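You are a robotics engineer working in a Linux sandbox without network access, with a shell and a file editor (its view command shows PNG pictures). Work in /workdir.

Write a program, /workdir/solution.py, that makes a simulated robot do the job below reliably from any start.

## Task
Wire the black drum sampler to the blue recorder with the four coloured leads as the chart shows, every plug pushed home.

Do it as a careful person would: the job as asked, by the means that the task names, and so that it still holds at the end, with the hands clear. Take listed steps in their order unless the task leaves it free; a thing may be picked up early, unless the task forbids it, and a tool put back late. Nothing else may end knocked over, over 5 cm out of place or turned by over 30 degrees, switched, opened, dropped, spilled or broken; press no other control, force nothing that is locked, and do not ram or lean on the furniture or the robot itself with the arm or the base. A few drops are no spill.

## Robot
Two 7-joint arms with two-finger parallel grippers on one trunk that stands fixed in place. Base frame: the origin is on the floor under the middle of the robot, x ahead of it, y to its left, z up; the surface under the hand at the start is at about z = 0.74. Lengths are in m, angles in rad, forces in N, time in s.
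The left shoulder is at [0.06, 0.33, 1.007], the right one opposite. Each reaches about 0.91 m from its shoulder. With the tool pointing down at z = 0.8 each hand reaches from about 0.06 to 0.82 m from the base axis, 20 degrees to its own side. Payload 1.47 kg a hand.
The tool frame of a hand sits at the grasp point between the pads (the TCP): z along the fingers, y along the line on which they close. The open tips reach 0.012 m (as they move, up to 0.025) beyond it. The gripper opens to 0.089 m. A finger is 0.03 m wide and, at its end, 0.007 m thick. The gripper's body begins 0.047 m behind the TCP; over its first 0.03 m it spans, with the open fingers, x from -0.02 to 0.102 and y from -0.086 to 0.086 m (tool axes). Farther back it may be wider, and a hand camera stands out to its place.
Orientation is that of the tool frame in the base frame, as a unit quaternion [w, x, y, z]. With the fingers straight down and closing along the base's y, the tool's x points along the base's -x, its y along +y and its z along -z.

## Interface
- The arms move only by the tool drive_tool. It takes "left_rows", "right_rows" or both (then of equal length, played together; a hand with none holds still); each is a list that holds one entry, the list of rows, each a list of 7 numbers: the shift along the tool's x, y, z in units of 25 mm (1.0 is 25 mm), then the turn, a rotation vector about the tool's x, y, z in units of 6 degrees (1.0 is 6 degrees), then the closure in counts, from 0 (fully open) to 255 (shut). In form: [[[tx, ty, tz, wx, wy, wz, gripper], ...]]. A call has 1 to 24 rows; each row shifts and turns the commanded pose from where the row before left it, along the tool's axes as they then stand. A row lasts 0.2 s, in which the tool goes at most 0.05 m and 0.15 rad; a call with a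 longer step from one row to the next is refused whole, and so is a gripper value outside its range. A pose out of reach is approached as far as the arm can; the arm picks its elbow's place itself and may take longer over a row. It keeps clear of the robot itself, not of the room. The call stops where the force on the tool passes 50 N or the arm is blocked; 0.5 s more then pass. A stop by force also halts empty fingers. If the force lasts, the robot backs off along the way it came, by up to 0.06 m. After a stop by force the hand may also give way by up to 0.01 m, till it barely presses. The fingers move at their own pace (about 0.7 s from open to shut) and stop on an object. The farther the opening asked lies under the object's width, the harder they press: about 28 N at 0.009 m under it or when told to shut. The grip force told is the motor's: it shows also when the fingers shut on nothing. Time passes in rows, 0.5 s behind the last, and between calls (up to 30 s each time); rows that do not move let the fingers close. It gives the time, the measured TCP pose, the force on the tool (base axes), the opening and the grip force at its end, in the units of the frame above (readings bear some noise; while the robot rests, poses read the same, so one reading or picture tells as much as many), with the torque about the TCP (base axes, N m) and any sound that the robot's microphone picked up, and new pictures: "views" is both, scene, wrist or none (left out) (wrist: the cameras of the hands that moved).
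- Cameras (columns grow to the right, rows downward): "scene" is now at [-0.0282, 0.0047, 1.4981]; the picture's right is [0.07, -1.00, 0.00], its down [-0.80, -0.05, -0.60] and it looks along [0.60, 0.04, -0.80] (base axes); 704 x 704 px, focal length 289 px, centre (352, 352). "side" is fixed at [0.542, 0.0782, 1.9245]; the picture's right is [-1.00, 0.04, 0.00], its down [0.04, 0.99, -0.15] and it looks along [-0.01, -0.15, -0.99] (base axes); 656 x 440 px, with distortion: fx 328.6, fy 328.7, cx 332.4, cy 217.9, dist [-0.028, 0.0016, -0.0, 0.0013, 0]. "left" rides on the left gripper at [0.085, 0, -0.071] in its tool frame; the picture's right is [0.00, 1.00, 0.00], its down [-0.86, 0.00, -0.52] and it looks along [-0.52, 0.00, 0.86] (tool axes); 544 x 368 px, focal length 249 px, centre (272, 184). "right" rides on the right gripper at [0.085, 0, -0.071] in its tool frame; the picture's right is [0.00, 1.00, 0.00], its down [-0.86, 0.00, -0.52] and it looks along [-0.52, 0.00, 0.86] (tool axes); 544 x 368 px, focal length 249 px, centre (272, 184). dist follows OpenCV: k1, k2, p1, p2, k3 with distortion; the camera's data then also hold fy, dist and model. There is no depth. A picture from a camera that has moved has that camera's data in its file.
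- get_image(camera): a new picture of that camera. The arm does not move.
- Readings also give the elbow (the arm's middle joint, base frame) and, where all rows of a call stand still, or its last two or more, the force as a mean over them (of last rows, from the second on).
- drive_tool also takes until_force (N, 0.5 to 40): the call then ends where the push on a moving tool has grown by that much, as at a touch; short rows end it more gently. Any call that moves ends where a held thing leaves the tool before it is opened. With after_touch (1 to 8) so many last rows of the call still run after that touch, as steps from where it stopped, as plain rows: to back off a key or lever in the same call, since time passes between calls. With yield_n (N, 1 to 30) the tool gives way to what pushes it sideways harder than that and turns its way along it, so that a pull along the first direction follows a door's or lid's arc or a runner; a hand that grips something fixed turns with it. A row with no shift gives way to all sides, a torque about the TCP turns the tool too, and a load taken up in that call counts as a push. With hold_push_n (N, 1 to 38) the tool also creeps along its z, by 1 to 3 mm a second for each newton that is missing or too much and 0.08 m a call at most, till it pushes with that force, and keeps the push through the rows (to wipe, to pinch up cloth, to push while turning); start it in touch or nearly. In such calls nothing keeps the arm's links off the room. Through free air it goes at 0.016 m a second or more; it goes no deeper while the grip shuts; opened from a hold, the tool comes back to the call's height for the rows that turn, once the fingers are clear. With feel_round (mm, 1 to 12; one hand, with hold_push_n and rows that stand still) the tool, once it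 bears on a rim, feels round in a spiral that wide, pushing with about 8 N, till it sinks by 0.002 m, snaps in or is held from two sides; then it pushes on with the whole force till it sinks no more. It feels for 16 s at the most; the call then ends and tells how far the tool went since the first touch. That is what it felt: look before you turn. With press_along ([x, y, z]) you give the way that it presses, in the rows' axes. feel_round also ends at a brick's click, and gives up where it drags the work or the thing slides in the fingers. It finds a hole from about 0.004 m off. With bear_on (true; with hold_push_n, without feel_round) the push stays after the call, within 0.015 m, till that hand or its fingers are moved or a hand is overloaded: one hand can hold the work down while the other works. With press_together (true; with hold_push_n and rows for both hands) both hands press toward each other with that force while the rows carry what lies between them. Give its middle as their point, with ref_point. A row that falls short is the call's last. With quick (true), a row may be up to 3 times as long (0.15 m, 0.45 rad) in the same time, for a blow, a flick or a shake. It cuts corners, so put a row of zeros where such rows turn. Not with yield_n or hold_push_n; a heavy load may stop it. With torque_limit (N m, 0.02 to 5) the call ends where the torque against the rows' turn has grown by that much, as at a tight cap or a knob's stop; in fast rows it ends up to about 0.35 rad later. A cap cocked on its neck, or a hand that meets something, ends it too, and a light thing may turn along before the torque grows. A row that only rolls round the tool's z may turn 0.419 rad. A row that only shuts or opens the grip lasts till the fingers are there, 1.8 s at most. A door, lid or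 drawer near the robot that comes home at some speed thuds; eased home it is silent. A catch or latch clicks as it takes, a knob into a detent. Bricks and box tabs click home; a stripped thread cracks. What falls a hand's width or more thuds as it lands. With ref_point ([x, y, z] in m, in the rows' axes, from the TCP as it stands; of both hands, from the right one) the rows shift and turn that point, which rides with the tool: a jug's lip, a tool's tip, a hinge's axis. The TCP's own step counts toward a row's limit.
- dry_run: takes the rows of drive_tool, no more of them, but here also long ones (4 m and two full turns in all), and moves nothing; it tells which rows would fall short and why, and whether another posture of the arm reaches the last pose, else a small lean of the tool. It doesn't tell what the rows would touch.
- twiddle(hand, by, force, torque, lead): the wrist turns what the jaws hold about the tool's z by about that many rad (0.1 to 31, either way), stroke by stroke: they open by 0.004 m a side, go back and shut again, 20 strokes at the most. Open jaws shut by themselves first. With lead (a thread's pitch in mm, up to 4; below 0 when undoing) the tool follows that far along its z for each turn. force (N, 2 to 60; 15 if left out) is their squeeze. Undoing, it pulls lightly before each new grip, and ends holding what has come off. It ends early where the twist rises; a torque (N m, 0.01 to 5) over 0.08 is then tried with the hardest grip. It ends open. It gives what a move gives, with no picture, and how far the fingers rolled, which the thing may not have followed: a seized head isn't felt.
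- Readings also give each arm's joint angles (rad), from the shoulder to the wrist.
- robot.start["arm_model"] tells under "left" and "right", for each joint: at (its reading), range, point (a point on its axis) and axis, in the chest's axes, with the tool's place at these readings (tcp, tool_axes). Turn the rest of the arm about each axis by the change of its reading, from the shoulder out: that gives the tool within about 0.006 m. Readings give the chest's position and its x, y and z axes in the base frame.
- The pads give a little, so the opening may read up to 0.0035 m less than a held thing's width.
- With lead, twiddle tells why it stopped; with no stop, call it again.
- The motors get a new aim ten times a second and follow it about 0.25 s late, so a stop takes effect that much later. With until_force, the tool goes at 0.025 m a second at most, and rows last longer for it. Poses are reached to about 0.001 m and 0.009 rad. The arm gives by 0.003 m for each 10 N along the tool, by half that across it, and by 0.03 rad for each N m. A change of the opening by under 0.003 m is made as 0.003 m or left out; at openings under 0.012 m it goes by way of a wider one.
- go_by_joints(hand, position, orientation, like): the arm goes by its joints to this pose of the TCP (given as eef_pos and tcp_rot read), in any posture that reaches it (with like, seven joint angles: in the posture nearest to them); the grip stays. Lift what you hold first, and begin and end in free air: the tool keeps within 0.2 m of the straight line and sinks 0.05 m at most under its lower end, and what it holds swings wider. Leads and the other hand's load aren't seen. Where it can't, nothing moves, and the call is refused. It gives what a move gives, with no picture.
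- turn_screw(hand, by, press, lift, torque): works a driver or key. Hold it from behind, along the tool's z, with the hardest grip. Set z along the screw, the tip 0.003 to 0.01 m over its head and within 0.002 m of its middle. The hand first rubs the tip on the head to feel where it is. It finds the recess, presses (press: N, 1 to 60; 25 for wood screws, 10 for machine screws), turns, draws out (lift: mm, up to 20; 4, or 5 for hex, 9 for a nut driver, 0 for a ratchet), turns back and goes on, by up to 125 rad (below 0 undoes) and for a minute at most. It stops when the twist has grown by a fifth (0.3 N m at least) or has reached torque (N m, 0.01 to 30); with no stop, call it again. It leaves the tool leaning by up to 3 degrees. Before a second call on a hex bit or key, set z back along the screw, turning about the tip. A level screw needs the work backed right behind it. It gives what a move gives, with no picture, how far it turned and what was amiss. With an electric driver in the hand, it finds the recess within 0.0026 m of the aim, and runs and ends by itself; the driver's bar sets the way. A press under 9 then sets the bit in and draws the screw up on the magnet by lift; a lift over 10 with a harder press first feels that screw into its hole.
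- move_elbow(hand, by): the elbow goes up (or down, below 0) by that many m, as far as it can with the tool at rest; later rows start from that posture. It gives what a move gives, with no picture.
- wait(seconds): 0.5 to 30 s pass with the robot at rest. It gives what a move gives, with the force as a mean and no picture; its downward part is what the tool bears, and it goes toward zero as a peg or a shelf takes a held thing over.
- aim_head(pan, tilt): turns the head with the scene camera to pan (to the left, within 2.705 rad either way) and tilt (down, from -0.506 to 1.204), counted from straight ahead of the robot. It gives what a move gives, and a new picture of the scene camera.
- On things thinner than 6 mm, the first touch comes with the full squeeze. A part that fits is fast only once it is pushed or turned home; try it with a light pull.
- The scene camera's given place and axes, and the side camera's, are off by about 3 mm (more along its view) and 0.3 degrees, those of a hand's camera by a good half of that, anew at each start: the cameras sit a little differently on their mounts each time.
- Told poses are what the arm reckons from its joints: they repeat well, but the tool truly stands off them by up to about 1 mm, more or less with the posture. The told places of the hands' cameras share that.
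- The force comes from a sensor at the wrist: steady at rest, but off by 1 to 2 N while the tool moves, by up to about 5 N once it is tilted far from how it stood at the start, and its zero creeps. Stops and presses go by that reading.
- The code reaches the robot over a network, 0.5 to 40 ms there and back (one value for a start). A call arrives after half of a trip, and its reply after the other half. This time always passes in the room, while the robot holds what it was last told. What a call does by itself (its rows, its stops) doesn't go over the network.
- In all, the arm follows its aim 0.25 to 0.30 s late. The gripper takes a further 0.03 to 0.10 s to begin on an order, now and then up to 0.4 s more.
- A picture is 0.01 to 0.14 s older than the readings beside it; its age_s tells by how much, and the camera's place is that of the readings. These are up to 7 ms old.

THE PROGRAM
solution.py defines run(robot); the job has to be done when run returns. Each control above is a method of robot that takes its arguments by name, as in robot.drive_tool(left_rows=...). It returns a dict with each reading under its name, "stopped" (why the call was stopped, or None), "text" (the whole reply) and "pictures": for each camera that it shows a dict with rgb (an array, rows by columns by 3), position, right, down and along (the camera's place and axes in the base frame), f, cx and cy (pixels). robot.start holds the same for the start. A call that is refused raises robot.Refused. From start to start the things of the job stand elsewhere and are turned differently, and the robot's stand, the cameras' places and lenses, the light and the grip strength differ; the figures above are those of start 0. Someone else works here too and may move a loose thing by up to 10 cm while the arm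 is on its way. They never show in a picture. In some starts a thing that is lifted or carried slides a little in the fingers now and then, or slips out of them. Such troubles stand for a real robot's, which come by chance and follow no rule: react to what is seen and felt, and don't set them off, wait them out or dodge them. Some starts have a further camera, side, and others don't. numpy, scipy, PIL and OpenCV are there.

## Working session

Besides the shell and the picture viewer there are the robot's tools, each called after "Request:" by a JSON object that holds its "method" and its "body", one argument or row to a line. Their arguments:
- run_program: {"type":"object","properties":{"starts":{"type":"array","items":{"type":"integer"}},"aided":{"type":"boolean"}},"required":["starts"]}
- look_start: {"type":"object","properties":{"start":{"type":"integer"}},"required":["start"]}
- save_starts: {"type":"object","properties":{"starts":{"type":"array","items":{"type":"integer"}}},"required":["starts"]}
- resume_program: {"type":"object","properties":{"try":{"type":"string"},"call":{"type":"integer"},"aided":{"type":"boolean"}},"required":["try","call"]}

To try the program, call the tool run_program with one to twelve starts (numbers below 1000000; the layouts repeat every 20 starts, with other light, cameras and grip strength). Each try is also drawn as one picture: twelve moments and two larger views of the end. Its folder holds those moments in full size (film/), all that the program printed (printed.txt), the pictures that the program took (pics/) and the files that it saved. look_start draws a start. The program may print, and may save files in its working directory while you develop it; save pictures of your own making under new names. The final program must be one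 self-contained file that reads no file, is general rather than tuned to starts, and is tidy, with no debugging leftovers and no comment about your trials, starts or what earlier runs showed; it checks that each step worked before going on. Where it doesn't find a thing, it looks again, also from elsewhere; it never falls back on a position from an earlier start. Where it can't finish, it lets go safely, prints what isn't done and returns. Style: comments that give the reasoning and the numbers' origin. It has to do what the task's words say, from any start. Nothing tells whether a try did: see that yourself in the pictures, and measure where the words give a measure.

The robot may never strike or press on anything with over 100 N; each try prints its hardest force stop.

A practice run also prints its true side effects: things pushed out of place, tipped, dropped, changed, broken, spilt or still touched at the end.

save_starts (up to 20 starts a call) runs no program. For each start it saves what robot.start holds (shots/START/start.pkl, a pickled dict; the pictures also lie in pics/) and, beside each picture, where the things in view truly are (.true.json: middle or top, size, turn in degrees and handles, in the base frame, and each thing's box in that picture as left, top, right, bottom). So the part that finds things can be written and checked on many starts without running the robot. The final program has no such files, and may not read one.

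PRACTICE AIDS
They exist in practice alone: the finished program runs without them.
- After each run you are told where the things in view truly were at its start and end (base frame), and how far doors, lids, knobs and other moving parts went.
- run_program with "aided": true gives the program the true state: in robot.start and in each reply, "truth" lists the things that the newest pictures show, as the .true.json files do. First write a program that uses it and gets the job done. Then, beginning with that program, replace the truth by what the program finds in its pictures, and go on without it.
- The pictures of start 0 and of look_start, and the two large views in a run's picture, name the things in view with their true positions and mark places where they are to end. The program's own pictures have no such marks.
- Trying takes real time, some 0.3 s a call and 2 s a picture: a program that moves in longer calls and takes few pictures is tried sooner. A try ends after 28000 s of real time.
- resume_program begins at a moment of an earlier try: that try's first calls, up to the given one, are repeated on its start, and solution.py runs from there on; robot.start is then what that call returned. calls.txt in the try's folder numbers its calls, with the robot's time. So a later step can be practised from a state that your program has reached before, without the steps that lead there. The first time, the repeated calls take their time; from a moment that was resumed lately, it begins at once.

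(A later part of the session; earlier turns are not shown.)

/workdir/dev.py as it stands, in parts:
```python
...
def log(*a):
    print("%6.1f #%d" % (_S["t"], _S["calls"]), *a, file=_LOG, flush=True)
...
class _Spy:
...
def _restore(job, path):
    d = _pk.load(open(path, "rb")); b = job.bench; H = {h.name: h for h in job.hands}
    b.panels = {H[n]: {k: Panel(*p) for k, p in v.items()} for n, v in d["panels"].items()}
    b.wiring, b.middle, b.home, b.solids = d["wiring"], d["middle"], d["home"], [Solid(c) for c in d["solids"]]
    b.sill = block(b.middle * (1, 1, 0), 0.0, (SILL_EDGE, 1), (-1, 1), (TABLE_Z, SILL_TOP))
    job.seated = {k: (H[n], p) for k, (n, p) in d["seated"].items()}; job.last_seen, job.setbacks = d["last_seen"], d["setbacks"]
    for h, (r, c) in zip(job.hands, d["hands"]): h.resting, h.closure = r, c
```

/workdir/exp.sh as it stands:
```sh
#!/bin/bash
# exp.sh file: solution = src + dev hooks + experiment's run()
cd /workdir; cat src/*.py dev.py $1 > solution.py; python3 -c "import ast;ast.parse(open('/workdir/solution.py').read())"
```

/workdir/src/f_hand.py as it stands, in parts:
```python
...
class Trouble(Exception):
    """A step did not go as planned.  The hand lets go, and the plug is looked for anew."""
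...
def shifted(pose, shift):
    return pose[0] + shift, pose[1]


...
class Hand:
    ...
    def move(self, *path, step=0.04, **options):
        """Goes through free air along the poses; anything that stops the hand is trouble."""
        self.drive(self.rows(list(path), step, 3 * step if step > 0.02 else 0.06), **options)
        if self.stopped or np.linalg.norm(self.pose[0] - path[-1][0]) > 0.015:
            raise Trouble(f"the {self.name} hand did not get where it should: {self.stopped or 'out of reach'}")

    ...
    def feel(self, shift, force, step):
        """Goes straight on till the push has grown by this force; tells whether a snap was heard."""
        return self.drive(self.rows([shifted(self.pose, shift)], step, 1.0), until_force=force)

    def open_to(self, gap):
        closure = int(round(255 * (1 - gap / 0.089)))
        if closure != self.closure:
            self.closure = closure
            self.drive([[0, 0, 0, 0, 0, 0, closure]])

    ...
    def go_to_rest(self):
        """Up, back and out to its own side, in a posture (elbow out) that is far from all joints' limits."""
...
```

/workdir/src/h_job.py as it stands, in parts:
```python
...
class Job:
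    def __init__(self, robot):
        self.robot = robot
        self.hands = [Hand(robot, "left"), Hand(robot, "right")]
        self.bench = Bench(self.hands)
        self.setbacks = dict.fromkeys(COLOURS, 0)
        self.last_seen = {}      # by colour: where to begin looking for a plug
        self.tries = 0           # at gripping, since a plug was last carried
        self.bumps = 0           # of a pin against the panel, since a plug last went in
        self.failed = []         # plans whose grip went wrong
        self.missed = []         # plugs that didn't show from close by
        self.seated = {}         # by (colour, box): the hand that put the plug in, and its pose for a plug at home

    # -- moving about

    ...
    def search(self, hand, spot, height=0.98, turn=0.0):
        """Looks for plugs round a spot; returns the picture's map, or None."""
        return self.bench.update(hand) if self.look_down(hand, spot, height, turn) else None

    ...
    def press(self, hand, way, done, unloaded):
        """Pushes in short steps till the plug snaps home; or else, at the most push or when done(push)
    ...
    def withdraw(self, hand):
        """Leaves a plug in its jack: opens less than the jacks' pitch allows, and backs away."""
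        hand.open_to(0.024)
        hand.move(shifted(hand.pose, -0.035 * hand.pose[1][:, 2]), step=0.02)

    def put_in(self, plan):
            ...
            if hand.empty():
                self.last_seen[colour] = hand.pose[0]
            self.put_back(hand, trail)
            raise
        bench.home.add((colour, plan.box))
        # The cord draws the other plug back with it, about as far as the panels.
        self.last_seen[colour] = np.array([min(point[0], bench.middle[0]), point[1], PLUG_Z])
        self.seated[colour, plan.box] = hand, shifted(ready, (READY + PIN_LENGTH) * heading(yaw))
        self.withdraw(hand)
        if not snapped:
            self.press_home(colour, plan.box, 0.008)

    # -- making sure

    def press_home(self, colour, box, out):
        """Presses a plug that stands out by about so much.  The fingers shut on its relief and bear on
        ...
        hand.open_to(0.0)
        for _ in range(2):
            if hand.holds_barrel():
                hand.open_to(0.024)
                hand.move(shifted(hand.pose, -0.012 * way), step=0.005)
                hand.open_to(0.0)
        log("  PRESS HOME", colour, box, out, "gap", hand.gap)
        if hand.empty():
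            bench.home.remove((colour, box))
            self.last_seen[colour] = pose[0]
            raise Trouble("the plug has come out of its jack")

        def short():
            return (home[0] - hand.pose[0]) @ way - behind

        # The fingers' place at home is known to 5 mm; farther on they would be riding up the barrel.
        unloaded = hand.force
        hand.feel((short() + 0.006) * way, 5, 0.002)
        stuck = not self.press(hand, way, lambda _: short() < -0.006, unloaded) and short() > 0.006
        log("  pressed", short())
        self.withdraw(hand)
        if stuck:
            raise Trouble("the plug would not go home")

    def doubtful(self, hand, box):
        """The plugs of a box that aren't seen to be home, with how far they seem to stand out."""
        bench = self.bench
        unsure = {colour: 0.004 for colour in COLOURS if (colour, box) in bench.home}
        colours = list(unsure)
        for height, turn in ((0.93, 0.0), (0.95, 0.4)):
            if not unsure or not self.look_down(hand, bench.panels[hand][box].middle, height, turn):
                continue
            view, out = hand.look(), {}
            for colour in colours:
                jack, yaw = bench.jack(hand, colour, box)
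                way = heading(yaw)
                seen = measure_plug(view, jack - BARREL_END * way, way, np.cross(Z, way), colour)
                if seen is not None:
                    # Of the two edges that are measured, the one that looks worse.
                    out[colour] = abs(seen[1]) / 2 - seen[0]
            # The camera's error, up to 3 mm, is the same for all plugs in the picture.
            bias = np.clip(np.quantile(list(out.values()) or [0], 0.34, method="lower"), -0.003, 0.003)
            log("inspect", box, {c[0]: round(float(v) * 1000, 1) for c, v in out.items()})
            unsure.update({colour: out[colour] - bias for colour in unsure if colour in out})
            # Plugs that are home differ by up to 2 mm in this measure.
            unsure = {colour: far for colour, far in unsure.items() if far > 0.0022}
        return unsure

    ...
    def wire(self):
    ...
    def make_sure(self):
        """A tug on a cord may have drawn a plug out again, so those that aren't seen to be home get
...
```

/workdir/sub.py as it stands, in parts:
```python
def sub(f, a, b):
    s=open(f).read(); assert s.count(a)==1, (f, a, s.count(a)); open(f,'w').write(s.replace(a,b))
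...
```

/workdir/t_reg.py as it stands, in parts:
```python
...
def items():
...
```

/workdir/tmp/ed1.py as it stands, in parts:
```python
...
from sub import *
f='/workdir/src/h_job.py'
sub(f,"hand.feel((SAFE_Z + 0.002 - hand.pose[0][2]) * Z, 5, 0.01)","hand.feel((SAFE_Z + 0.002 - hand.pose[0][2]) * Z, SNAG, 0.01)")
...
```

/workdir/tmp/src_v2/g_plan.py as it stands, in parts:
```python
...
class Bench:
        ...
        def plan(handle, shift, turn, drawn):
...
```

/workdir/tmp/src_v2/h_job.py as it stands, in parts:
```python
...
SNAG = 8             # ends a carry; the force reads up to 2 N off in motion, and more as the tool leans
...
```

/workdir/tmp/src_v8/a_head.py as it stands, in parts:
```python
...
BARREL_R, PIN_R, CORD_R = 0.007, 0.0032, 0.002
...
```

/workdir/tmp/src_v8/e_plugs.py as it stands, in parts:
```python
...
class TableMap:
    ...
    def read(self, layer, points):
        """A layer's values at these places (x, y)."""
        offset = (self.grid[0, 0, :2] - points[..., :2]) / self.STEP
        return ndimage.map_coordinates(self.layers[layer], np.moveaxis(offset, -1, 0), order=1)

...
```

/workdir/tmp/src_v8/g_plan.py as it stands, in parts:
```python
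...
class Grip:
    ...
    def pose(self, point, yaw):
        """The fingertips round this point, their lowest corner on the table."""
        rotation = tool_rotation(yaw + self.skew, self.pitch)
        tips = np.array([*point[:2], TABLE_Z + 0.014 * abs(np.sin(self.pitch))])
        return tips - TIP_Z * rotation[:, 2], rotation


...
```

```bash
cd /workdir && python3 - <<'E'
import glob,re
n=0
for f in sorted(glob.glob('runs/0[1-9]*/log.txt')):
    L=open(f).read().split('\n')
    for i,l in enumerate(L):
        if 'pushed False' in l:
            seg=[]
            for m in L[i+1:i+60]:
                if re.search(r' (Insertion|Draw) ',m) or 'inspect' in m or 'END' in m: break
                if 'push ' not in m: seg.append(re.sub(r'^\s*\S+ #\d+\s+','',m)[:42])
            print(f.split('/')[1], l.split()[-1], seg)
E
```

```text
017_start7 31.4 ['> STOP stopped in row 2 (left hand): the a', 'TROUBLE green the left hand did not get wh']
026_start1 33.0 ['PRESS HOME white sampler 0.008 gap 0.0', 'TROUBLE white the plug has come out of its', 'TROUBLE white no way was found to take the', 'TROUBLE white no way was found to take the']
026_start5 33.2 ['PRESS HOME yellow sampler 0.008 gap 0.0', 'TROUBLE yellow the plug has come out of it']
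026_start6 30.4 ['PRESS HOME yellow sampler 0.008 gap 0.0', 'TROUBLE yellow the plug has come out of it', 'TROUBLE yellow no way was found to take th']
026_start9 29.5 ['PRESS HOME yellow sampler 0.008 gap 0.0', 'TROUBLE yellow the plug has come out of it']
026_start9 32.2 ['PRESS HOME red recorder 0.008 gap 0.0', 'TROUBLE red the plug has come out of its j', 'TROUBLE red no way was found to take the p', 'TROUBLE red no way was found to take the p', 'TROUBLE red no way was found to take the p']
027_start1 19.7 ['NUDGE True [ 0.  -0.1  0. ] [ 0.5 -1.7 -2.', 'PRESS HOME green sampler 0.008 gap 0.0088', '> drive_tool heard: snap', 'pressed 0.001600495742032991']
027_start6 17.1 ['NUDGE True [0.  0.3 0. ] [-0.7 -0.6 -0.2]', 'PRESS HOME green sampler 0.008 gap 0.0063', '> drive_tool heard: snap', 'pressed 0.009599628962178627']
027_start9 16.5 ['NUDGE True [0.  0.5 0.1] [-0.5 -0.4 -1.2]', 'PRESS HOME yellow recorder 0.008 gap 0.006', '> drive_tool heard: snap', 'pressed 0.011497666910424184']
028_start6 11.3 ['TROUBLE yellow the pin did not find the ja']
033_start9 11.1 ['TROUBLE yellow the right hand did not get ', 'TROUBLE yellow no way was found to take th', 'TROUBLE yellow no way was found to take th', 'TROUBLE yellow no way was found to take th', 'TROUBLE yellow no way was found to take th', 'TROUBLE yellow no way was found to take th', 'TROUBLE yellow no way was found to take th', 'TROUBLE yellow no way was found to take th']
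041_start13 13.1 ['back to -9.9 False', 'TROUBLE red the pin did not find the jack']
043_start87 13.9 ['back to -10.4 False', 'TROUBLE red the pin did not find the jack']
043_start87 15.1 ['back to -7.5 False', 'TROUBLE red the pin did not find the jack']
043_start87 12.6 ['back to -10.0 False', 'TROUBLE red the pin did not find the jack']
043_start87 35.7 ['NUDGE True [0.  0.2 0.1] [ 1.1 -0.7 -2.6]', 'PRESS HOME red sampler 0.008 gap 0.0067', '> drive_tool heard: snap', 'pressed 0.006799999999999938']
045_start102 14.2 ['back to -11.1 False', 'TROUBLE red the pin did not find the jack']
045_start102 15.4 ['back to -11.3 False', 'TROUBLE red the pin did not find the jack']
045_start107 21.6 ['NUDGE True [-0.1  0.   0. ] [-2.6  0.1 -2.', 'PRESS HOME white sampler 0.008 gap 0.0067', '> drive_tool heard: snap', 'pressed 0.012800049381580657']
055_start105 32.2 ['NUDGE True [0.1 0.1 0.1] [-2.5  0.2 -2.2]', 'PRESS HOME white sampler 0.008 gap 0.0072', '> drive_tool heard: snap', 'pressed 0.008300864483438843']
055_start125 27.2 ['NUDGE True [-0.1  0.1  0.1] [-1.4 -0.8  0.', 'PRESS HOME red recorder 0.008 gap 0.0072', 'pressed 0.00310040930749823']
055_start207 15.5 ['back to 13.3 True', 'PRESS HOME green recorder 0.008 gap 0.0071', '> drive_tool heard: snap', 'pressed 0.006800059999714593']
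```

```bash
cd /workdir && cat sub.py && python3 - <<'E'
import sys; sys.path.insert(0,'/workdir')
p='src/h_job.py'; s=open(p).read()
def rep(a,b):
    global s
    assert s.count(a)==1,(s.count(a),a); s=s.replace(a,b)
rep('''        self.seated = {}         # by (colour, box): the hand that put the plug in, and its pose for a plug at home
''','''        self.seated = {}         # by (colour, box): the hand that put the plug in, and its pose for a plug at home
        self.unsnapped = set()   # (colour, box) of the plugs that are in, but have yet to snap home
''')
rep('''        self.withdraw(hand)
        if not snapped:
            self.press_home(colour, plan.box, 0.008)
''','''        if not snapped:
            self.unsnapped.add((colour, plan.box))
        self.withdraw(hand)
        if not snapped:
            self.press_home(colour, plan.box, 0.008)
''')
rep('''            bench.home.remove((colour, box))
            self.last_seen[colour] = pose[0]
''','''            bench.home.remove((colour, box))
            self.unsnapped.discard((colour, box))
            self.last_seen[colour] = pose[0]
''')
rep('''        hand.feel((short() + 0.006) * way, 5, 0.002)
        stuck = not self.press(hand, way, lambda _: short() < -0.006, unloaded) and short() > 0.006
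        log("  pressed", short())
        self.withdraw(hand)
        if stuck:
            raise Trouble("the plug would not go home")
''','''        snapped = hand.feel((short() + 0.006) * way, 5, 0.002)
        snapped |= self.press(hand, way, lambda _: short() < -0.006, unloaded)
        log("  pressed", short())
        if snapped:
            self.unsnapped.discard((colour, box))
        elif short() > 0.006 or (colour, box) in self.unsnapped:
            # The barrel may be pinching another lead's cord against the panel.  Eased back, it lets the
            # cord go, and can be pressed home when that lead is in.  The arm's give takes up half of this way.
            self.unsnapped.add((colour, box))
            hand.feel(-0.012 * way, 30, 0.002)
            log("  EASED", short(), hand.force, hand.gap)
        self.withdraw(hand)
        if (colour, box) in self.unsnapped:
            raise Trouble("the plug would not go home")
''')
rep('''            unsure = {colour: far for colour, far in unsure.items() if far > 0.0022}
''','''            unsure = {colour: far for colour, far in unsure.items() if far > 0.0022 or (colour, box) in self.unsnapped}
''')
open(p,'w').write(s)
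E
cat > tmp/e25.py <<'E'


def run(robot):
    job = Job(_Spy(robot)); _restore(job, "/workdir/runs/055_start125/state0617.pkl")
    job.wire()
    for _ in range(3):
        unsure = job.make_sure()
        log("unsure", unsure, job.unsnapped, len(job.bench.home))
        if not unsure:
            break
        job.wire()
    for h in job.hands:
        h.go_to_rest()
    log("END")
E
./exp.sh tmp/e25.py; cat src/e_view_in_hand.py | sed -n 1,45p
```

```text
def sub(f, a, b):
    s=open(f).read(); assert s.count(a)==1, (f, a, s.count(a)); open(f,'w').write(s.replace(a,b))
def between(f, a, b, new):
    s=open(f).read(); assert s.count(a)==1, (f,a,s.count(a)); i=s.index(a); j=s.index(b,i) if b else len(s); open(f,'w').write(s[:i]+new+s[j:])
# ---------------------------------------------------------------------------------------------
# A plug in the fingers, and the jack before it

# The mix of red, green and blue in which a lead stands out from black, metal and the blue panel.
# It leaves some weight to white, for the glare on a barrel.
PAINT = {"red": (1, -0.7, 0), "yellow": (1, 0, -0.7), "green": (-0.35, 1, -0.35), "white": (1, 0, 0)}


def measure_plug(view, tail, forward, aside, colour):
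    """Compares a held plug with where it is believed to be (its tail's place, and two of its axes).

    Goes by the two sharpest edges: where the cord meets the relief, and the barrel's front.
    Returns how far the plug has slid forward, how much longer it looks (it tilts up, or is
    nearer) and how far aside it shows; or None if it isn't there.
    """
    step = 0.00025
    along, across = np.arange(-0.02, 0.08, step), np.arange(-0.012, 0.012 + step / 2, step)
    rgb = view.sample(tail + along[None, :, None] * forward + across[:, None, None] * aside)
    paint = np.maximum(rgb @ PAINT[colour], 0)
    paint = np.log(paint + 0.1 * np.percentile(paint, 90) + 5)
    eye = view.position - tail

    def middle(low, high):
        """Halfway between the barrel's two sides, over this stretch."""
        slope = ndimage.gaussian_filter1d(paint[:, (along > low) & (along < high)].mean(1), 2, order=1)
        paired = np.abs(across[None] - across[:, None] - 2 * BARREL_R) < 0.0016
        sides = np.argmax(np.where(paired, slope[:, None] - slope[None], -np.inf))
        return across[list(np.unravel_index(sides, paired.shape))].mean()

    def edge(lines, up, low, high):
        """The steepest fall, forward, along these lines, for an edge this far over the plug's axis."""
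        places = along - up * (along - eye @ forward) / (eye @ np.cross(forward, aside))
        fall = -ndimage.gaussian_filter1d(paint[lines].mean(0), 3, order=1) * 0.003 / step
        best = np.argmax(np.where((places > low) & (places < high), fall, -np.inf))
        return places[best], fall[best]

    # The cord is met on the plug's middle line, the barrel's front on both sides of the pin.
    off_middle = np.abs(across - middle(0.018, 0.045))
    rear, rear_fall = edge(off_middle < 0.0016, CORD_R, -0.013, 0.011)
    front, front_fall = edge(np.abs(off_middle - 0.004) < 0.001, 0.0057,
                             rear + BARREL_END - 0.012, rear + BARREL_END + 0.012)
    # Even under glare, a true edge takes a quarter or more off the paint (0.3 in its logarithm).
    if min(rear_fall, front_fall) < 0.2:
        return None
    # The sides are sharpest at the barrel's rear, which is nearest to the camera and free of glare.
```

Request:
{"method": "resume_program", "body": {
  "try": "055_start125",
  "call": 617,
  "aided": true
}}

```text
start 125: the program ran to its end; ended at 1364 s after 279 calls; force stops 0; side effects: none; picture: runs/056_start125/film.png
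truly, at the start (base frame, m): red lead middle [0.535, 0.355, 0.743]; red plug middle [0.666, 0.422, 0.747], turned -74.0 degrees; red plug middle [0.682, 0.368, 0.747], turned -74.0 degrees; yellow lead middle [0.465, -0.303, 0.744]; yellow plug middle [0.604, -0.242, 0.747], turned -76.0 degrees; yellow plug middle [0.607, -0.299, 0.747], turned -75.0 degrees; green lead middle [0.361, 0.278, 0.743]; green plug middle [0.502, 0.319, 0.747], turned -81.0 degrees; green plug middle [0.508, 0.261, 0.747], turned -86.0 degrees; white lead middle [0.396, -0.378, 0.743]; white plug middle [0.534, -0.36, 0.747], turned -97.0 degrees; white plug middle [0.546, -0.412, 0.747], turned -95.0 degrees
truly, at the end (base frame, m): red lead middle [0.446, 0.022, 0.768]; red plug middle [0.53, -0.125, 0.785], turned -90.0 degrees; red plug middle [0.533, 0.165, 0.785], turned -89.0 degrees; yellow lead middle [0.423, 0.011, 0.76]; yellow plug middle [0.533, -0.045, 0.785], turned -90.0 degrees; yellow plug middle [0.533, 0.125, 0.785], turned -90.0 degrees; green lead middle [0.438, -0.043, 0.762]; green plug middle [0.533, -0.165, 0.785], turned -90.0 degrees; green plug middle [0.533, 0.085, 0.785], turned -90.0 degrees; white lead middle [0.486, -0.065, 0.775]; white plug middle [0.533, 0.045, 0.785], turned 90.0 degrees; white plug middle [0.532, -0.085, 0.785], turned -90.0 degrees; black pickup middle [0.416, -0.66, 0.755], turned -90.0 degrees; pickup ring middle [0.526, -0.66, 0.744], turned -90.0 degrees; gold pickup middle [0.416, -0.75, 0.755], turned -90.0 degrees; pickup ring middle [0.526, -0.75, 0.744], turned -90.0 degrees
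truly, parts that move: second window handle turns from 0 (shut) to 90 (open) degrees: 0 at the start, 0 to 0 on the way, 0 at the end
red lead: the plug would not go home; trying again
red plug at the recorder: the plug would not go home
red plug at the recorder: the plug would not go home
red plug at the recorder: the plug would not go home
```

```bash
cd /workdir && grep -v "push -\?[0-9]\.[0-9] " runs/056_start125/log.txt | awk '/push /{c++; if(c%3) next} {print}' | cut -c1-130 | head -90; ls runs/056_start125/pics | grep png | tr '\n' ' '
```

```text
   0.0 #0 /workdir/runs/056_start125
 965.1 #5 red recorder Insertion in 0.045 left at [0.001 0.39 ] 0.39 skew 0 pitch 0 along 0.024 0.0
 967.4 #7   seen-true along 2.3 across 1.1 z 0.0 yaw -1.2 tilt 90 score 1.00
 967.4 #7   clutter 0.0 0.0
 978.9 #15   felt table at 0.5 True
 980.7 #17   gap 0.0136
1016.7 #25    ready true [0.493, -0.124, 0.784] true-model [-1.8 -0.4 -0.7] yaw 1.0 tilt 90 gap 0.0136
1016.7 #25   aim [-2.6 -1.   1.5] [ 0.  -0.  -2.2]
1016.7 #25   correction -1.5
1028.8 #36       push 13.8 [-0.   1.6  0.9] [ 508.6 -124.9  804.9]
1031.8 #39       push 24.4 [-0.   3.1  1.6] [ 510.7 -124.6  805.2]
1034.7 #42       push 34.4 [-0.   1.8 -0.4] [ 511.6 -124.5  805.1]
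1037.7 #45       push 39.0 [-0.   1.1 -0.8] [ 516.  -124.3  804.7]
1040.8 #48       push 35.9 [ 0.  -2.8 -1.7] [ 519.6 -124.4  804.6]
1044.4 #51       push 20.4 [ 0.  -4.1 -1.9] [ 519.4 -124.4  804.1]
1049.2 #55   pushed False 27.0
1050.6 #56   NUDGE True [-0.1 -0.2  0. ] [-3.2  0.1  0.7]
1060.1 #64   PRESS HOME red recorder 0.008 gap 0.0072
1065.3 #69       push 16.8 [-0.   2.8  1. ] [ 482.7 -125.8  803.1]
1068.2 #72       push 25.3 [-0.   1.6  0.1] [ 484.1 -125.5  803.3]
1071.2 #75       push 32.8 [-0.   2.1  1.5] [ 487.9 -125.6  803.3]
1074.2 #78       push 42.0 [-0.   3.4  1.7] [ 490.3 -125.6  803.6]
1077.5 #81       push 33.3 [ 0.  -2.8 -1.5] [ 490.8 -124.9  803.9]
1081.1 #84       push 17.7 [ 0.  -4.  -2.4] [ 490.4 -124.7  803.6]
1085.8 #88   pressed 0.004297572591626567
1087.6 #89   EASED 0.00729613922532113 [ 15.5 -11.   -0.7] 0.008
1090.0 #91 TROUBLE red the plug would not go home
1103.9 #100 white sampler Insertion in 0.045 right at [-0.181 -0.179] -2.69 skew 0.4 pitch 0 along 0.024 0.0
1109.6 #102   seen-true along 4.3 across -0.5 z -1.0 yaw -179.2 tilt 82 score 0.95
1109.6 #102   clutter 0.0 0.0
1119.7 #108   felt table at 0.1 True
1121.4 #110   gap 0.0136
1139.5 #116    ready true [0.488, 0.042, 0.786] true-model [-6.5 -0.4  0.5] yaw 179.0 tilt 80 gap 0.0136
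1139.5 #116   aim [-4.4 -7.5 -3. ] [-0.   1.  -3.5]
1139.5 #116   correction 3.8
1139.5 #116   LEVEL 9.1
1151.7 #126       push 16.4 [ 0.  -1.5  3.4] [511.7  45.6 802.5]
1154.6 #129       push 19.4 [-0.   1.1 -0.7] [517.4  45.5 802.6]
1156.6 #131    > drive_tool heard: snap
1157.6 #132   pushed True 33.3
1169.3 #140 inspect sampler {'r': 0.4, 'y': 0.4, 'g': -0.5, 'w': 0.4}
1178.6 #146 inspect recorder {'r': 2.7, 'y': 1.3, 'g': 1.3, 'w': 1.6}
1180.4 #149 inspect recorder {'r': 6.2, 'y': 2.3, 'g': 2.8, 'w': 2.6}
1195.8 #157   PRESS HOME red recorder 0.003663566518398713 gap 0.0084
1200.9 #162       push 16.7 [-0.   3.2  1.9] [ 486.7 -125.6  803.4]
1203.8 #165       push 27.9 [-0.   2.9  1.4] [ 487.1 -125.6  803.6]
1206.8 #168       push 35.4 [-0.   1.6  1.5] [ 489.2 -125.3  803.7]
1210.0 #171       push 36.1 [ 0.  -1.4 -0.4] [ 490.5 -125.1  804.1]
1213.5 #174       push 20.6 [ 0.  -2.5 -1.5] [ 490.1 -124.8  804. ]
1218.3 #178   pressed 0.0036972226922580773
1220.1 #179   EASED 0.005496504133059181 [ 15.4 -12.3  -2.3] 0.0084
1222.7 #181 TROUBLE red recorder the plug would not go home
1232.0 #185 unsure [('red', 'recorder')] {('red', 'recorder')} 8
1237.0 #189 inspect sampler {'r': 0.4, 'y': 0.4, 'g': 0.1, 'w': -0.8}
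1245.1 #194 inspect recorder {'r': 2.5, 'y': 1.7, 'g': 1.7, 'w': 0.0}
1247.0 #197 inspect recorder {'r': 3.2, 'y': 2.3, 'g': 2.8, 'w': 0.9}
1261.8 #204   PRESS HOME red recorder 0.000832082326171539 gap 0.0088
1266.0 #208       push 10.4 [-0.   2.4  1.4] [ 488.8 -125.5  803.2]
1269.0 #211       push 22.5 [-0.   4.7  1.4] [ 489.3 -125.5  803.2]
1271.9 #214       push 33.5 [-0.   3.3  1.3] [ 489.7 -125.3  803.4]
1274.9 #217       push 42.7 [-0.   2.5  1.6] [ 490.6 -125.2  803.7]
1278.5 #220       push 25.7 [ 0.  -3.  -1.5] [ 490.4 -124.7  803.8]
1282.0 #223       push 10.5 [ 0.  -3.6 -1.2] [ 490.1 -124.6  803.8]
1284.4 #225   pressed 0.003596869666145971
1286.2 #226   EASED 0.004296157985783151 [ 14.1 -12.9  -4.5] 0.0088
1288.6 #228 TROUBLE red recorder the plug would not go home
1299.3 #232 unsure [('red', 'recorder')] {('red', 'recorder')} 8
1304.2 #236 inspect sampler {'r': 0.9, 'y': 0.9, 'g': 0.6, 'w': -0.3}
1311.6 #241 inspect recorder {'r': 2.2, 'y': 1.4, 'g': 1.4, 'w': -0.3}
1313.5 #244 inspect recorder {'r': 5.5, 'y': 2.1, 'g': 2.6, 'w': 0.7}
1328.0 #251   PRESS HOME red recorder 0.0034194264943457203 gap 0.0084
1334.3 #257       push 20.6 [-0.   2.7  1.1] [ 488.8 -125.6  803.5]
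1337.2 #260       push 31.0 [-0.   1.7  1.3] [ 488.8 -125.2  803.8]
1340.2 #263       push 40.9 [-0.   0.8 -0.1] [ 490.2 -125.1  804. ]
1343.5 #266       push 33.0 [ 0.  -2.3 -0.6] [ 490.3 -124.7  804.2]
1347.1 #269       push 18.0 [ 0.  -3.6 -1.3] [ 490.  -124.8  804.3]
1350.7 #272   pressed 0.003596869666145971
1352.5 #273   EASED 0.004196158611131848 [ 14.5 -12.6  -7.7] 0.0088
1355.1 #275 TROUBLE red recorder the plug would not go home
1364.4 #279 unsure [('red', 'recorder')] {('red', 'recorder')} 8
1364.4 #279 END
676_left.png 679_left.png 698_left.png 774_right.png 777_right.png 792_right.png 816_left.png 822_right.png 825_right.png 866_left.png 871_right.png 874_right.png 914_left.png 919_right.png 922_right.png 
```

```bash
cd /workdir && python3 - <<'E'
import sys; sys.path.insert(0,'/workdir')
from sub import *
sub('src/h_job.py','''            # The barrel may be pinching another lead's cord against the panel.  Eased back, it lets the
            # cord go, and can be pressed home when that lead is in.  The arm's give takes up half of this way.
            self.unsnapped.add((colour, box))
            hand.feel(-0.012 * way, 30, 0.002)
''','''            # The barrel may be pinching another lead's cord against the panel.  Eased back by more than
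            # a cord's thickness, it lets the cord go, and can be pressed home once that lead is in.
            self.unsnapped.add((colour, box))
            eased = short() + 0.006
            self.press(hand, -way, lambda _: short() > eased, unloaded)
''')
E
./exp.sh tmp/e25.py
```

```text
(no output)
```

Request:
{"method": "resume_program", "body": {
  "try": "055_start125",
  "call": 617,
  "aided": true
}}

```text
start 125: the program ran to its end; ended at 1401 s after 315 calls; force stops 0; side effects: none; picture: runs/057_start125/film.png
truly, at the start (base frame, m): red lead middle [0.535, 0.355, 0.743]; red plug middle [0.666, 0.422, 0.747], turned -74.0 degrees; red plug middle [0.682, 0.368, 0.747], turned -74.0 degrees; yellow lead middle [0.465, -0.303, 0.744]; yellow plug middle [0.604, -0.242, 0.747], turned -76.0 degrees; yellow plug middle [0.607, -0.299, 0.747], turned -75.0 degrees; green lead middle [0.361, 0.278, 0.743]; green plug middle [0.502, 0.319, 0.747], turned -81.0 degrees; green plug middle [0.508, 0.261, 0.747], turned -86.0 degrees; white lead middle [0.396, -0.378, 0.743]; white plug middle [0.534, -0.36, 0.747], turned -97.0 degrees; white plug middle [0.546, -0.412, 0.747], turned -95.0 degrees
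truly, at the end (base frame, m): red lead middle [0.426, 0.02, 0.774]; red plug middle [0.533, -0.125, 0.785], turned -89.0 degrees; red plug middle [0.533, 0.165, 0.785], turned -90.0 degrees; yellow lead middle [0.422, 0.01, 0.762]; yellow plug middle [0.533, -0.045, 0.785], turned -90.0 degrees; yellow plug middle [0.533, 0.125, 0.785], turned -89.0 degrees; green lead middle [0.437, -0.043, 0.764]; green plug middle [0.533, -0.165, 0.785], turned -90.0 degrees; green plug middle [0.533, 0.085, 0.785], turned -90.0 degrees; white lead middle [0.5, -0.045, 0.8]; white plug middle [0.533, 0.045, 0.785], turned 90.0 degrees; white plug middle [0.533, -0.085, 0.785], turned -90.0 degrees; black pickup middle [0.416, -0.66, 0.755], turned -90.0 degrees; pickup ring middle [0.526, -0.66, 0.744], turned -90.0 degrees; gold pickup middle [0.416, -0.75, 0.755], turned -90.0 degrees; pickup ring middle [0.526, -0.75, 0.744], turned -90.0 degrees
red lead: the plug would not go home; trying again
red plug at the recorder: the plug would not go home
red plug at the recorder: the plug would not go home
```

```bash
cd /workdir && grep -v "push " runs/057_start125/log.txt | cut -c1-130 | tail -42; awk '/EASED/{n++} {a[NR]=$0} END{}' runs/057_start125/log.txt; grep -n "pressed" runs/057_start125/log.txt | head -1 | cut -d: -f1 | xargs -I{} sh -c 'sed -n "{},+14p" runs/057_start125/log.txt'; python3 - <<'E'
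import cv2,numpy as np,glob
fs=sorted(glob.glob('/workdir/runs/057_start125/pics/*_right.png'))
print(fs)
ims=[cv2.resize(cv2.imread(f)[::-1,::-1][150:350,130:400],None,fx=2,fy=2,interpolation=cv2.INTER_CUBIC) for f in fs[-6:]]
while len(ims)%3: ims.append(ims[0]*0)
cv2.imwrite('/workdir/tmp/v.png',np.vstack([np.hstack(ims[i:i+3]) for i in range(0,len(ims),3)]))
E
```

```text
1056.0 #58   PRESS HOME red recorder 0.008 gap 0.0072
1080.6 #81   pressed 0.0032968715421921486
1092.0 #92   EASED 0.010302839842615277 [1.5 3.7 0.7] 0.0076
1094.4 #94 TROUBLE red the plug would not go home
1108.1 #103 white sampler Insertion in 0.045 right at [-0.179 -0.182] -2.75 skew 0.4 pitch 0 along 0.024 0.0
1113.8 #105   seen-true along 5.8 across -0.5 z -1.0 yaw 178.8 tilt 82 score 0.94
1113.8 #105   clutter 0.0 0.0
1123.2 #110   felt table at 0.1 True
1125.1 #112   gap 0.0136
1143.3 #118    ready true [0.488, 0.041, 0.785] true-model [-6.7 -0.7  0.1] yaw 181.0 tilt 82 gap 0.0136
1143.3 #118   aim [-5.4 -6.1 -3. ] [-0.   0.7 -4. ]
1143.3 #118   correction 4.3
1143.3 #118   LEVEL 7.4
1170.3 #142   pushed False 30.9
1171.9 #143   NUDGE True [0.  0.2 0.1] [-1.5 -0.7 -0.9]
1181.4 #151   PRESS HOME white sampler 0.008 gap 0.006
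1187.3 #157    > drive_tool heard: snap
1188.6 #158   pressed 0.010299647579202514
1199.6 #166 inspect sampler {'r': 0.4, 'y': 0.4, 'g': -0.1, 'w': -0.5}
1208.2 #172 inspect recorder {'r': 3.4, 'y': 1.6, 'g': 1.6, 'w': 1.8}
1210.1 #175 inspect recorder {'r': 6.5, 'y': 2.1, 'g': 2.5, 'w': 0.7}
1224.0 #182   PRESS HOME red recorder 0.004396321746160073 gap 0.008
1247.5 #204   pressed 0.003399346477069378
1259.0 #215   EASED 0.010303547145536981 [-0.9  7.   1.6] 0.0076
1261.6 #217 TROUBLE red recorder the plug would not go home
1271.7 #221 unsure [('red', 'recorder')] {('red', 'recorder')} 8
1277.5 #225 inspect sampler {'r': 0.6, 'y': 0.6, 'g': -0.5, 'w': -0.5}
1285.7 #230 inspect recorder {'r': 3.2, 'y': 1.3, 'g': 1.3, 'w': 1.3}
1287.6 #233 inspect recorder {'r': 5.5, 'y': 2.1, 'g': 2.6, 'w': 0.4}
1304.2 #240   PRESS HOME red recorder 0.00341919805589308 gap 0.008
1330.0 #264   pressed 0.003998989073516111
1343.7 #277   EASED 0.010103548396234417 [-0.2  9.2  7.7] 0.0072
1346.3 #279 TROUBLE red recorder the plug would not go home
1355.7 #283 unsure [('red', 'recorder')] {('red', 'recorder')} 8
1360.5 #287 inspect sampler {'r': 0.3, 'y': 0.3, 'g': 0.3, 'w': -0.8}
1368.0 #292 inspect recorder {'r': 2.5, 'y': 1.6, 'g': 1.6, 'w': -0.0}
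1369.9 #295 inspect recorder {'r': 5.2, 'y': 2.1, 'g': 2.3, 'w': 0.4}
1384.5 #302   PRESS HOME red recorder 0.0031750909826122192 gap 0.008
1392.8 #310    > drive_tool heard: snap
1394.1 #311   pressed 0.003201115985071081
1396.1 #313 unsure [] set() 8
1401.3 #315 END
1080.6 #81   pressed 0.0032968715421921486
1080.6 #81       push -2.7 [ 0.  -4.6  0.1] [ 489.6 -123.8  804. ]
1081.6 #82       push 0.1 [ 0. -3.  0.] [ 489.6 -124.2  804. ]
1082.5 #83       push 4.0 [ 0. -3.  0.] [ 489.2 -124.2  803.9]
1083.5 #84       push 6.6 [ 0.  -2.9  0. ] [ 489.1 -124.3  803.9]
1084.5 #85       push 10.6 [ 0. -3.  0.] [ 488.7 -124.   803.9]
1085.5 #86       push 15.7 [ 0.  -5.7 -0.2] [ 488.3 -124.   803.9]
1086.5 #87       push 15.8 [ 0.  -1.8 -0.3] [ 486.6 -124.6  804.2]
1087.5 #88       push 16.7 [ 0.  -1.5 -0.3] [ 484.6 -124.8  804.7]
1088.5 #89       push 17.0 [-0.   0.2 -0.3] [ 482.6 -124.9  804.7]
1089.7 #90       push 11.6 [-0.   0.9 -0.3] [ 482.6 -125.3  804.7]
1090.8 #91       push 5.5 [-0.   3.9  0. ] [ 482.7 -125.4  804.8]
1092.0 #92   EASED 0.010302839842615277 [1.5 3.7 0.7] 0.0076
1094.4 #94 TROUBLE red the plug would not go home
1108.1 #103 white sampler Insertion in 0.045 right at [-0.179 -0.182] -2.75 skew 0.4 pitch 0 along 0.024 0.0
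['/workdir/runs/057_start125/pics/777_right.png', '/workdir/runs/057_start125/pics/780_right.png', '/workdir/runs/057_start125/pics/794_right.png', '/workdir/runs/057_start125/pics/849_right.png', '/workdir/runs/057_start125/pics/852_right.png', '/workdir/runs/057_start125/pics/908_right.png', '/workdir/runs/057_start125/pics/911_right.png', '/workdir/runs/057_start125/pics/971_right.png', '/workdir/runs/057_start125/pics/974_right.png']
```

View /workdir/tmp/v.png

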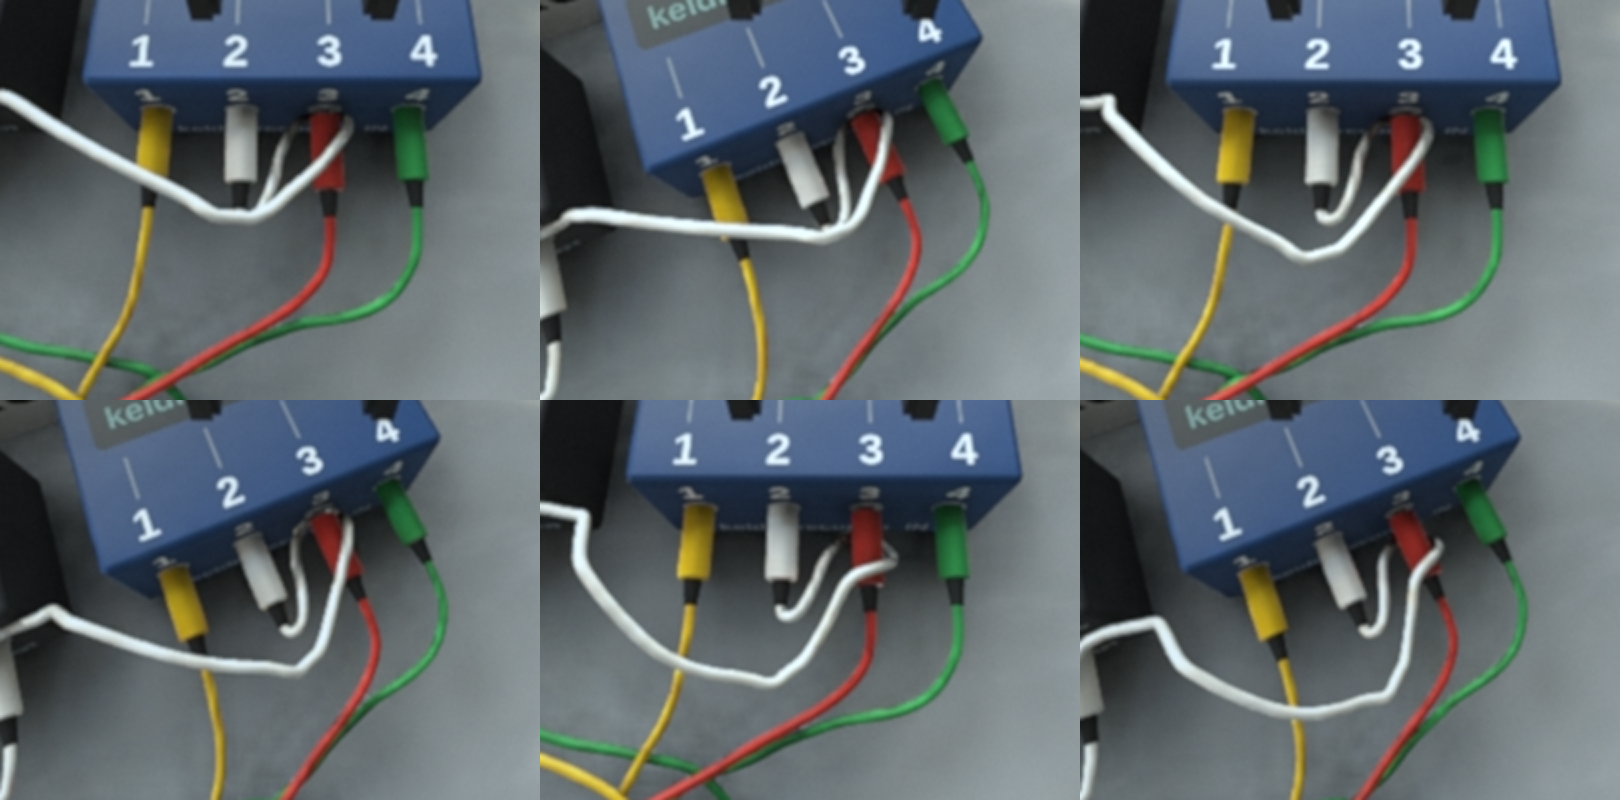

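```bash
cd /workdir && python3 - <<'E'
import sys; sys.path.insert(0,'/workdir')
from sub import *
sub('src/h_job.py','''            # The barrel may be pinching another lead's cord against the panel.  Eased back by more than
            # a cord's thickness, it lets the cord go, and can be pressed home once that lead is in.
            self.unsnapped.add((colour, box))
            eased = short() + 0.006
            self.press(hand, -way, lambda _: short() > eased, unloaded)
            log("  EASED", short(), hand.force, hand.gap)
''','''            self.unsnapped.add((colour, box))
            self.ease_back(hand, shifted(home, -max(short(), 0.002) * way), way)
''')
sub('src/h_job.py','''    def doubtful(self, hand, box):''','''    def ease_back(self, hand, grip, way):
        """A barrel that won't go home may be pinching another lead's cord against the panel.  Drawn back
        by twice a cord's thickness, it lets the cord go, and can be pressed home once that lead is in."""
        # In a pull the fingers would slip off the tapered relief.
        hand.open_to(0.024)
        hand.move(grip, step=0.005, until_force=SNAG)
        hand.open_to(0.0)
        self.press(hand, -way, lambda _: (grip[0] - hand.pose[0]) @ way > 4 * CORD_R, hand.force)
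        log("  EASED", (grip[0] - hand.pose[0]) @ way, hand.force, hand.gap)

    def doubtful(self, hand, box):''')
sub('src/h_job.py','''            for _ in range(3):
                self.wire()''','''            for _ in range(4):
                self.wire()''')
E
sed -i 's/range(3)/range(4)/' tmp/e25.py; ./exp.sh tmp/e25.py
```

```text
(no output)
```

Request:
{"method": "resume_program", "body": {
  "try": "055_start125",
  "call": 617,
  "aided": true
}}

```text
start 125: the program ran to its end; ended at 1627 s after 369 calls; force stops 0; side effects: none; picture: runs/058_start125/film.png
truly, at the start (base frame, m): red lead middle [0.535, 0.355, 0.743]; red plug middle [0.666, 0.422, 0.747], turned -74.0 degrees; red plug middle [0.682, 0.368, 0.747], turned -74.0 degrees; yellow lead middle [0.465, -0.303, 0.744]; yellow plug middle [0.604, -0.242, 0.747], turned -76.0 degrees; yellow plug middle [0.607, -0.299, 0.747], turned -75.0 degrees; green lead middle [0.361, 0.278, 0.743]; green plug middle [0.502, 0.319, 0.747], turned -81.0 degrees; green plug middle [0.508, 0.261, 0.747], turned -86.0 degrees; white lead middle [0.396, -0.378, 0.743]; white plug middle [0.534, -0.36, 0.747], turned -97.0 degrees; white plug middle [0.546, -0.412, 0.747], turned -95.0 degrees
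truly, at the end (base frame, m): red lead middle [0.424, 0.021, 0.776]; red plug middle [0.533, -0.125, 0.785], turned -91.0 degrees; red plug middle [0.533, 0.165, 0.785], turned -90.0 degrees; yellow lead middle [0.422, 0.01, 0.762]; yellow plug middle [0.533, -0.045, 0.785], turned -90.0 degrees; yellow plug middle [0.533, 0.125, 0.785], turned -90.0 degrees; green lead middle [0.436, -0.043, 0.764]; green plug middle [0.533, -0.165, 0.785], turned -90.0 degrees; green plug middle [0.533, 0.085, 0.785], turned -90.0 degrees; white lead middle [0.487, -0.038, 0.776]; white plug middle [0.533, 0.045, 0.785], turned -92.0 degrees; white plug middle [0.532, -0.085, 0.785], turned -90.0 degrees; black pickup middle [0.416, -0.66, 0.755], turned -90.0 degrees; pickup ring middle [0.526, -0.66, 0.744], turned -90.0 degrees; gold pickup middle [0.416, -0.75, 0.755], turned -90.0 degrees; pickup ring middle [0.526, -0.75, 0.744], turned -90.0 degrees
red lead: the pin did not find the jack; trying again
red lead: the plug would not go home; trying again
white lead: the pin did not find the jack; trying again
red plug at the recorder: the plug would not go home
red plug at the recorder: the plug has come out of its jack
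```

```bash
cd /workdir && grep -v "push " runs/058_start125/log.txt | grep -v "seen-true\|clutter\|felt table\| gap 0.013" | cut -c1-130 | tail -62; python3 - <<'E'
import cv2,numpy as np,glob
fs=sorted(glob.glob('/workdir/runs/058_start125/pics/*.png'),key=lambda f:int(f.split('/')[-1].split('_')[0]))
print([f.split('/')[-1] for f in fs])
ims=[cv2.resize(cv2.imread(f)[::-1,::-1][100:368,90:450],None,fx=1.1,fy=1.1,interpolation=cv2.INTER_CUBIC) for f in fs[-16:]]
while len(ims)%4: ims.append(ims[0]*0)
cv2.imwrite('/workdir/tmp/v.png',np.vstack([np.hstack(ims[i:i+4]) for i in range(0,len(ims),4)]))
E
```

```text
1017.8 #23   aim [1.1 1.9 1.4] None
1025.1 #29   FEEL ROUND -2.7
1033.0 #30    > STOP stopped in row 4 (left hand): it sank and bears again, or is held from two sides; the commanded pose is now t
1033.0 #30   sunk to 7.2
1033.0 #30   pushed False 7.2
1034.6 #31   back to -9.6 False
1070.7 #38 TROUBLE red the pin did not find the jack
1085.3 #48 red recorder Insertion in 0.045 left at [0.003 0.389] 0.62 skew 0 pitch 0 along 0.024 0.0
1100.5 #59   gap 0.014
1135.5 #66    ready true [0.493, -0.124, 0.785] true-model [-1.8 -0.2 -0.1] yaw 0.0 tilt 90 gap 0.014
1135.5 #66   aim [-2.6 -1.5  1.6] [-0.   0.2 -2.3]
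1135.5 #66   correction -1.0
1135.5 #66   LEVEL 1.8
1165.6 #93   pushed False 30.2
1167.0 #94   NUDGE True [0.1 0.1 0.3] [-3.4  0.2  0.2]
1176.5 #102   PRESS HOME red recorder 0.008 gap 0.0076
1200.2 #124   pressed 0.004498278643850787
1211.0 #134   EASED 0.01530573158917558 [2.8 3.8 0.6] 0.014
1213.8 #136 TROUBLE red the plug would not go home
1227.5 #145 white sampler Insertion in 0.045 right at [-0.178 -0.183] -2.81 skew 0.4 pitch 0 along 0.024 0.0
1265.3 #163   aim [-5.7 -4.3 -3.2] [-0.   0.5 -3.5]
1265.3 #163   correction 3.8
1272.8 #169   FEEL ROUND 7.1
1286.6 #170    > STOP stopped in row 4 (right hand): it sank and bears again, or is held from two sides; the commanded pose is now
1286.6 #170   sunk to 16.0
1286.6 #170   pushed False 16.0
1288.3 #171   back to -12.4 False
1308.4 #178 TROUBLE white the pin did not find the jack
1326.2 #188 white sampler Insertion in 0.045 right at [-0.18  -0.169] -1.66 skew 0 pitch 0 along 0.024 0.0
1342.2 #197   gap 0.014
1362.2 #206   aim [-4.3 -6.3 -2.9] [-0.   0.5 -3.7]
1362.2 #206   correction 2.6
1362.2 #206   LEVEL 7.7
1379.7 #222    > drive_tool heard: snap
1380.9 #223   pushed True 32.6
1391.8 #231 inspect sampler {'r': 0.6, 'y': 0.6, 'g': 0.6, 'w': -0.8}
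1401.0 #237 inspect recorder {'y': 1.4, 'g': 1.6, 'w': -0.0}
1402.8 #240 inspect recorder {'y': 2.3, 'g': 2.8, 'w': 0.7}
1427.1 #255   PRESS HOME red recorder 0.004 gap 0.0036
1431.5 #256   pressed -0.006899528157628367
1437.8 #262   EASED 0.008398410592433679 [-0.6  0.   0.2] 0.0
1439.8 #264 TROUBLE red recorder the plug would not go home
1449.5 #268 unsure [('red', 'recorder')] {('red', 'recorder')} 8
1454.2 #272 inspect sampler {'r': 0.4, 'y': 0.4, 'g': 0.4, 'w': -0.5}
1462.4 #277 inspect recorder {'r': -6.9, 'y': 1.6, 'g': 1.6, 'w': 0.2}
1464.3 #280 inspect recorder {'r': -4.8, 'y': 2.3, 'g': 3.1, 'w': 0.9}
1478.8 #287   PRESS HOME red recorder -0.0056799866241641905 gap 0.0
1478.8 #287 TROUBLE red recorder the plug has come out of its jack
1490.7 #292 unsure [('red', 'recorder')] set() 7
1494.9 #296 red recorder Draw dr 0.045 right at [-0.081 -0.089] -0.9 skew 0 pitch 0 along -0.106 
1517.7 #308   draw gap 0.0027
1526.6 #309   drawn False 0.0027 expect [-0.139  0.038]
1549.8 #320 red recorder Insertion in 0.045 left at [-0.145  0.045] -1.1 skew 0 pitch 0 along 0.024 0.0
1565.2 #329   gap 0.014
1582.0 #336   aim [-2.4 -1.5  1.6] [-0.   0.5 -2. ]
1582.0 #336   correction -0.8
1599.3 #352    > drive_tool heard: snap
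1600.7 #353   pushed True 30.8
1612.8 #361 inspect sampler {'r': 0.6, 'y': 0.6, 'g': 0.6, 'w': -0.3}
1622.3 #367 inspect recorder {'r': 1.4, 'y': 1.4, 'g': 1.4, 'w': -0.3}
1622.3 #367 unsure [] set() 8
1626.8 #369 END
['677_left.png', '680_left.png', '697_left.png', '722_left.png', '725_left.png', '742_left.png', '821_right.png', '824_right.png', '841_right.png', '865_right.png', '869_right.png', '885_right.png', '910_left.png', '917_right.png', '920_right.png', '952_left.png', '957_right.png', '960_right.png', '976_right.png', '979_right.png', '1000_left.png', '1004_left.png', '1018_left.png', '1043_left.png', '1049_right.png']
```

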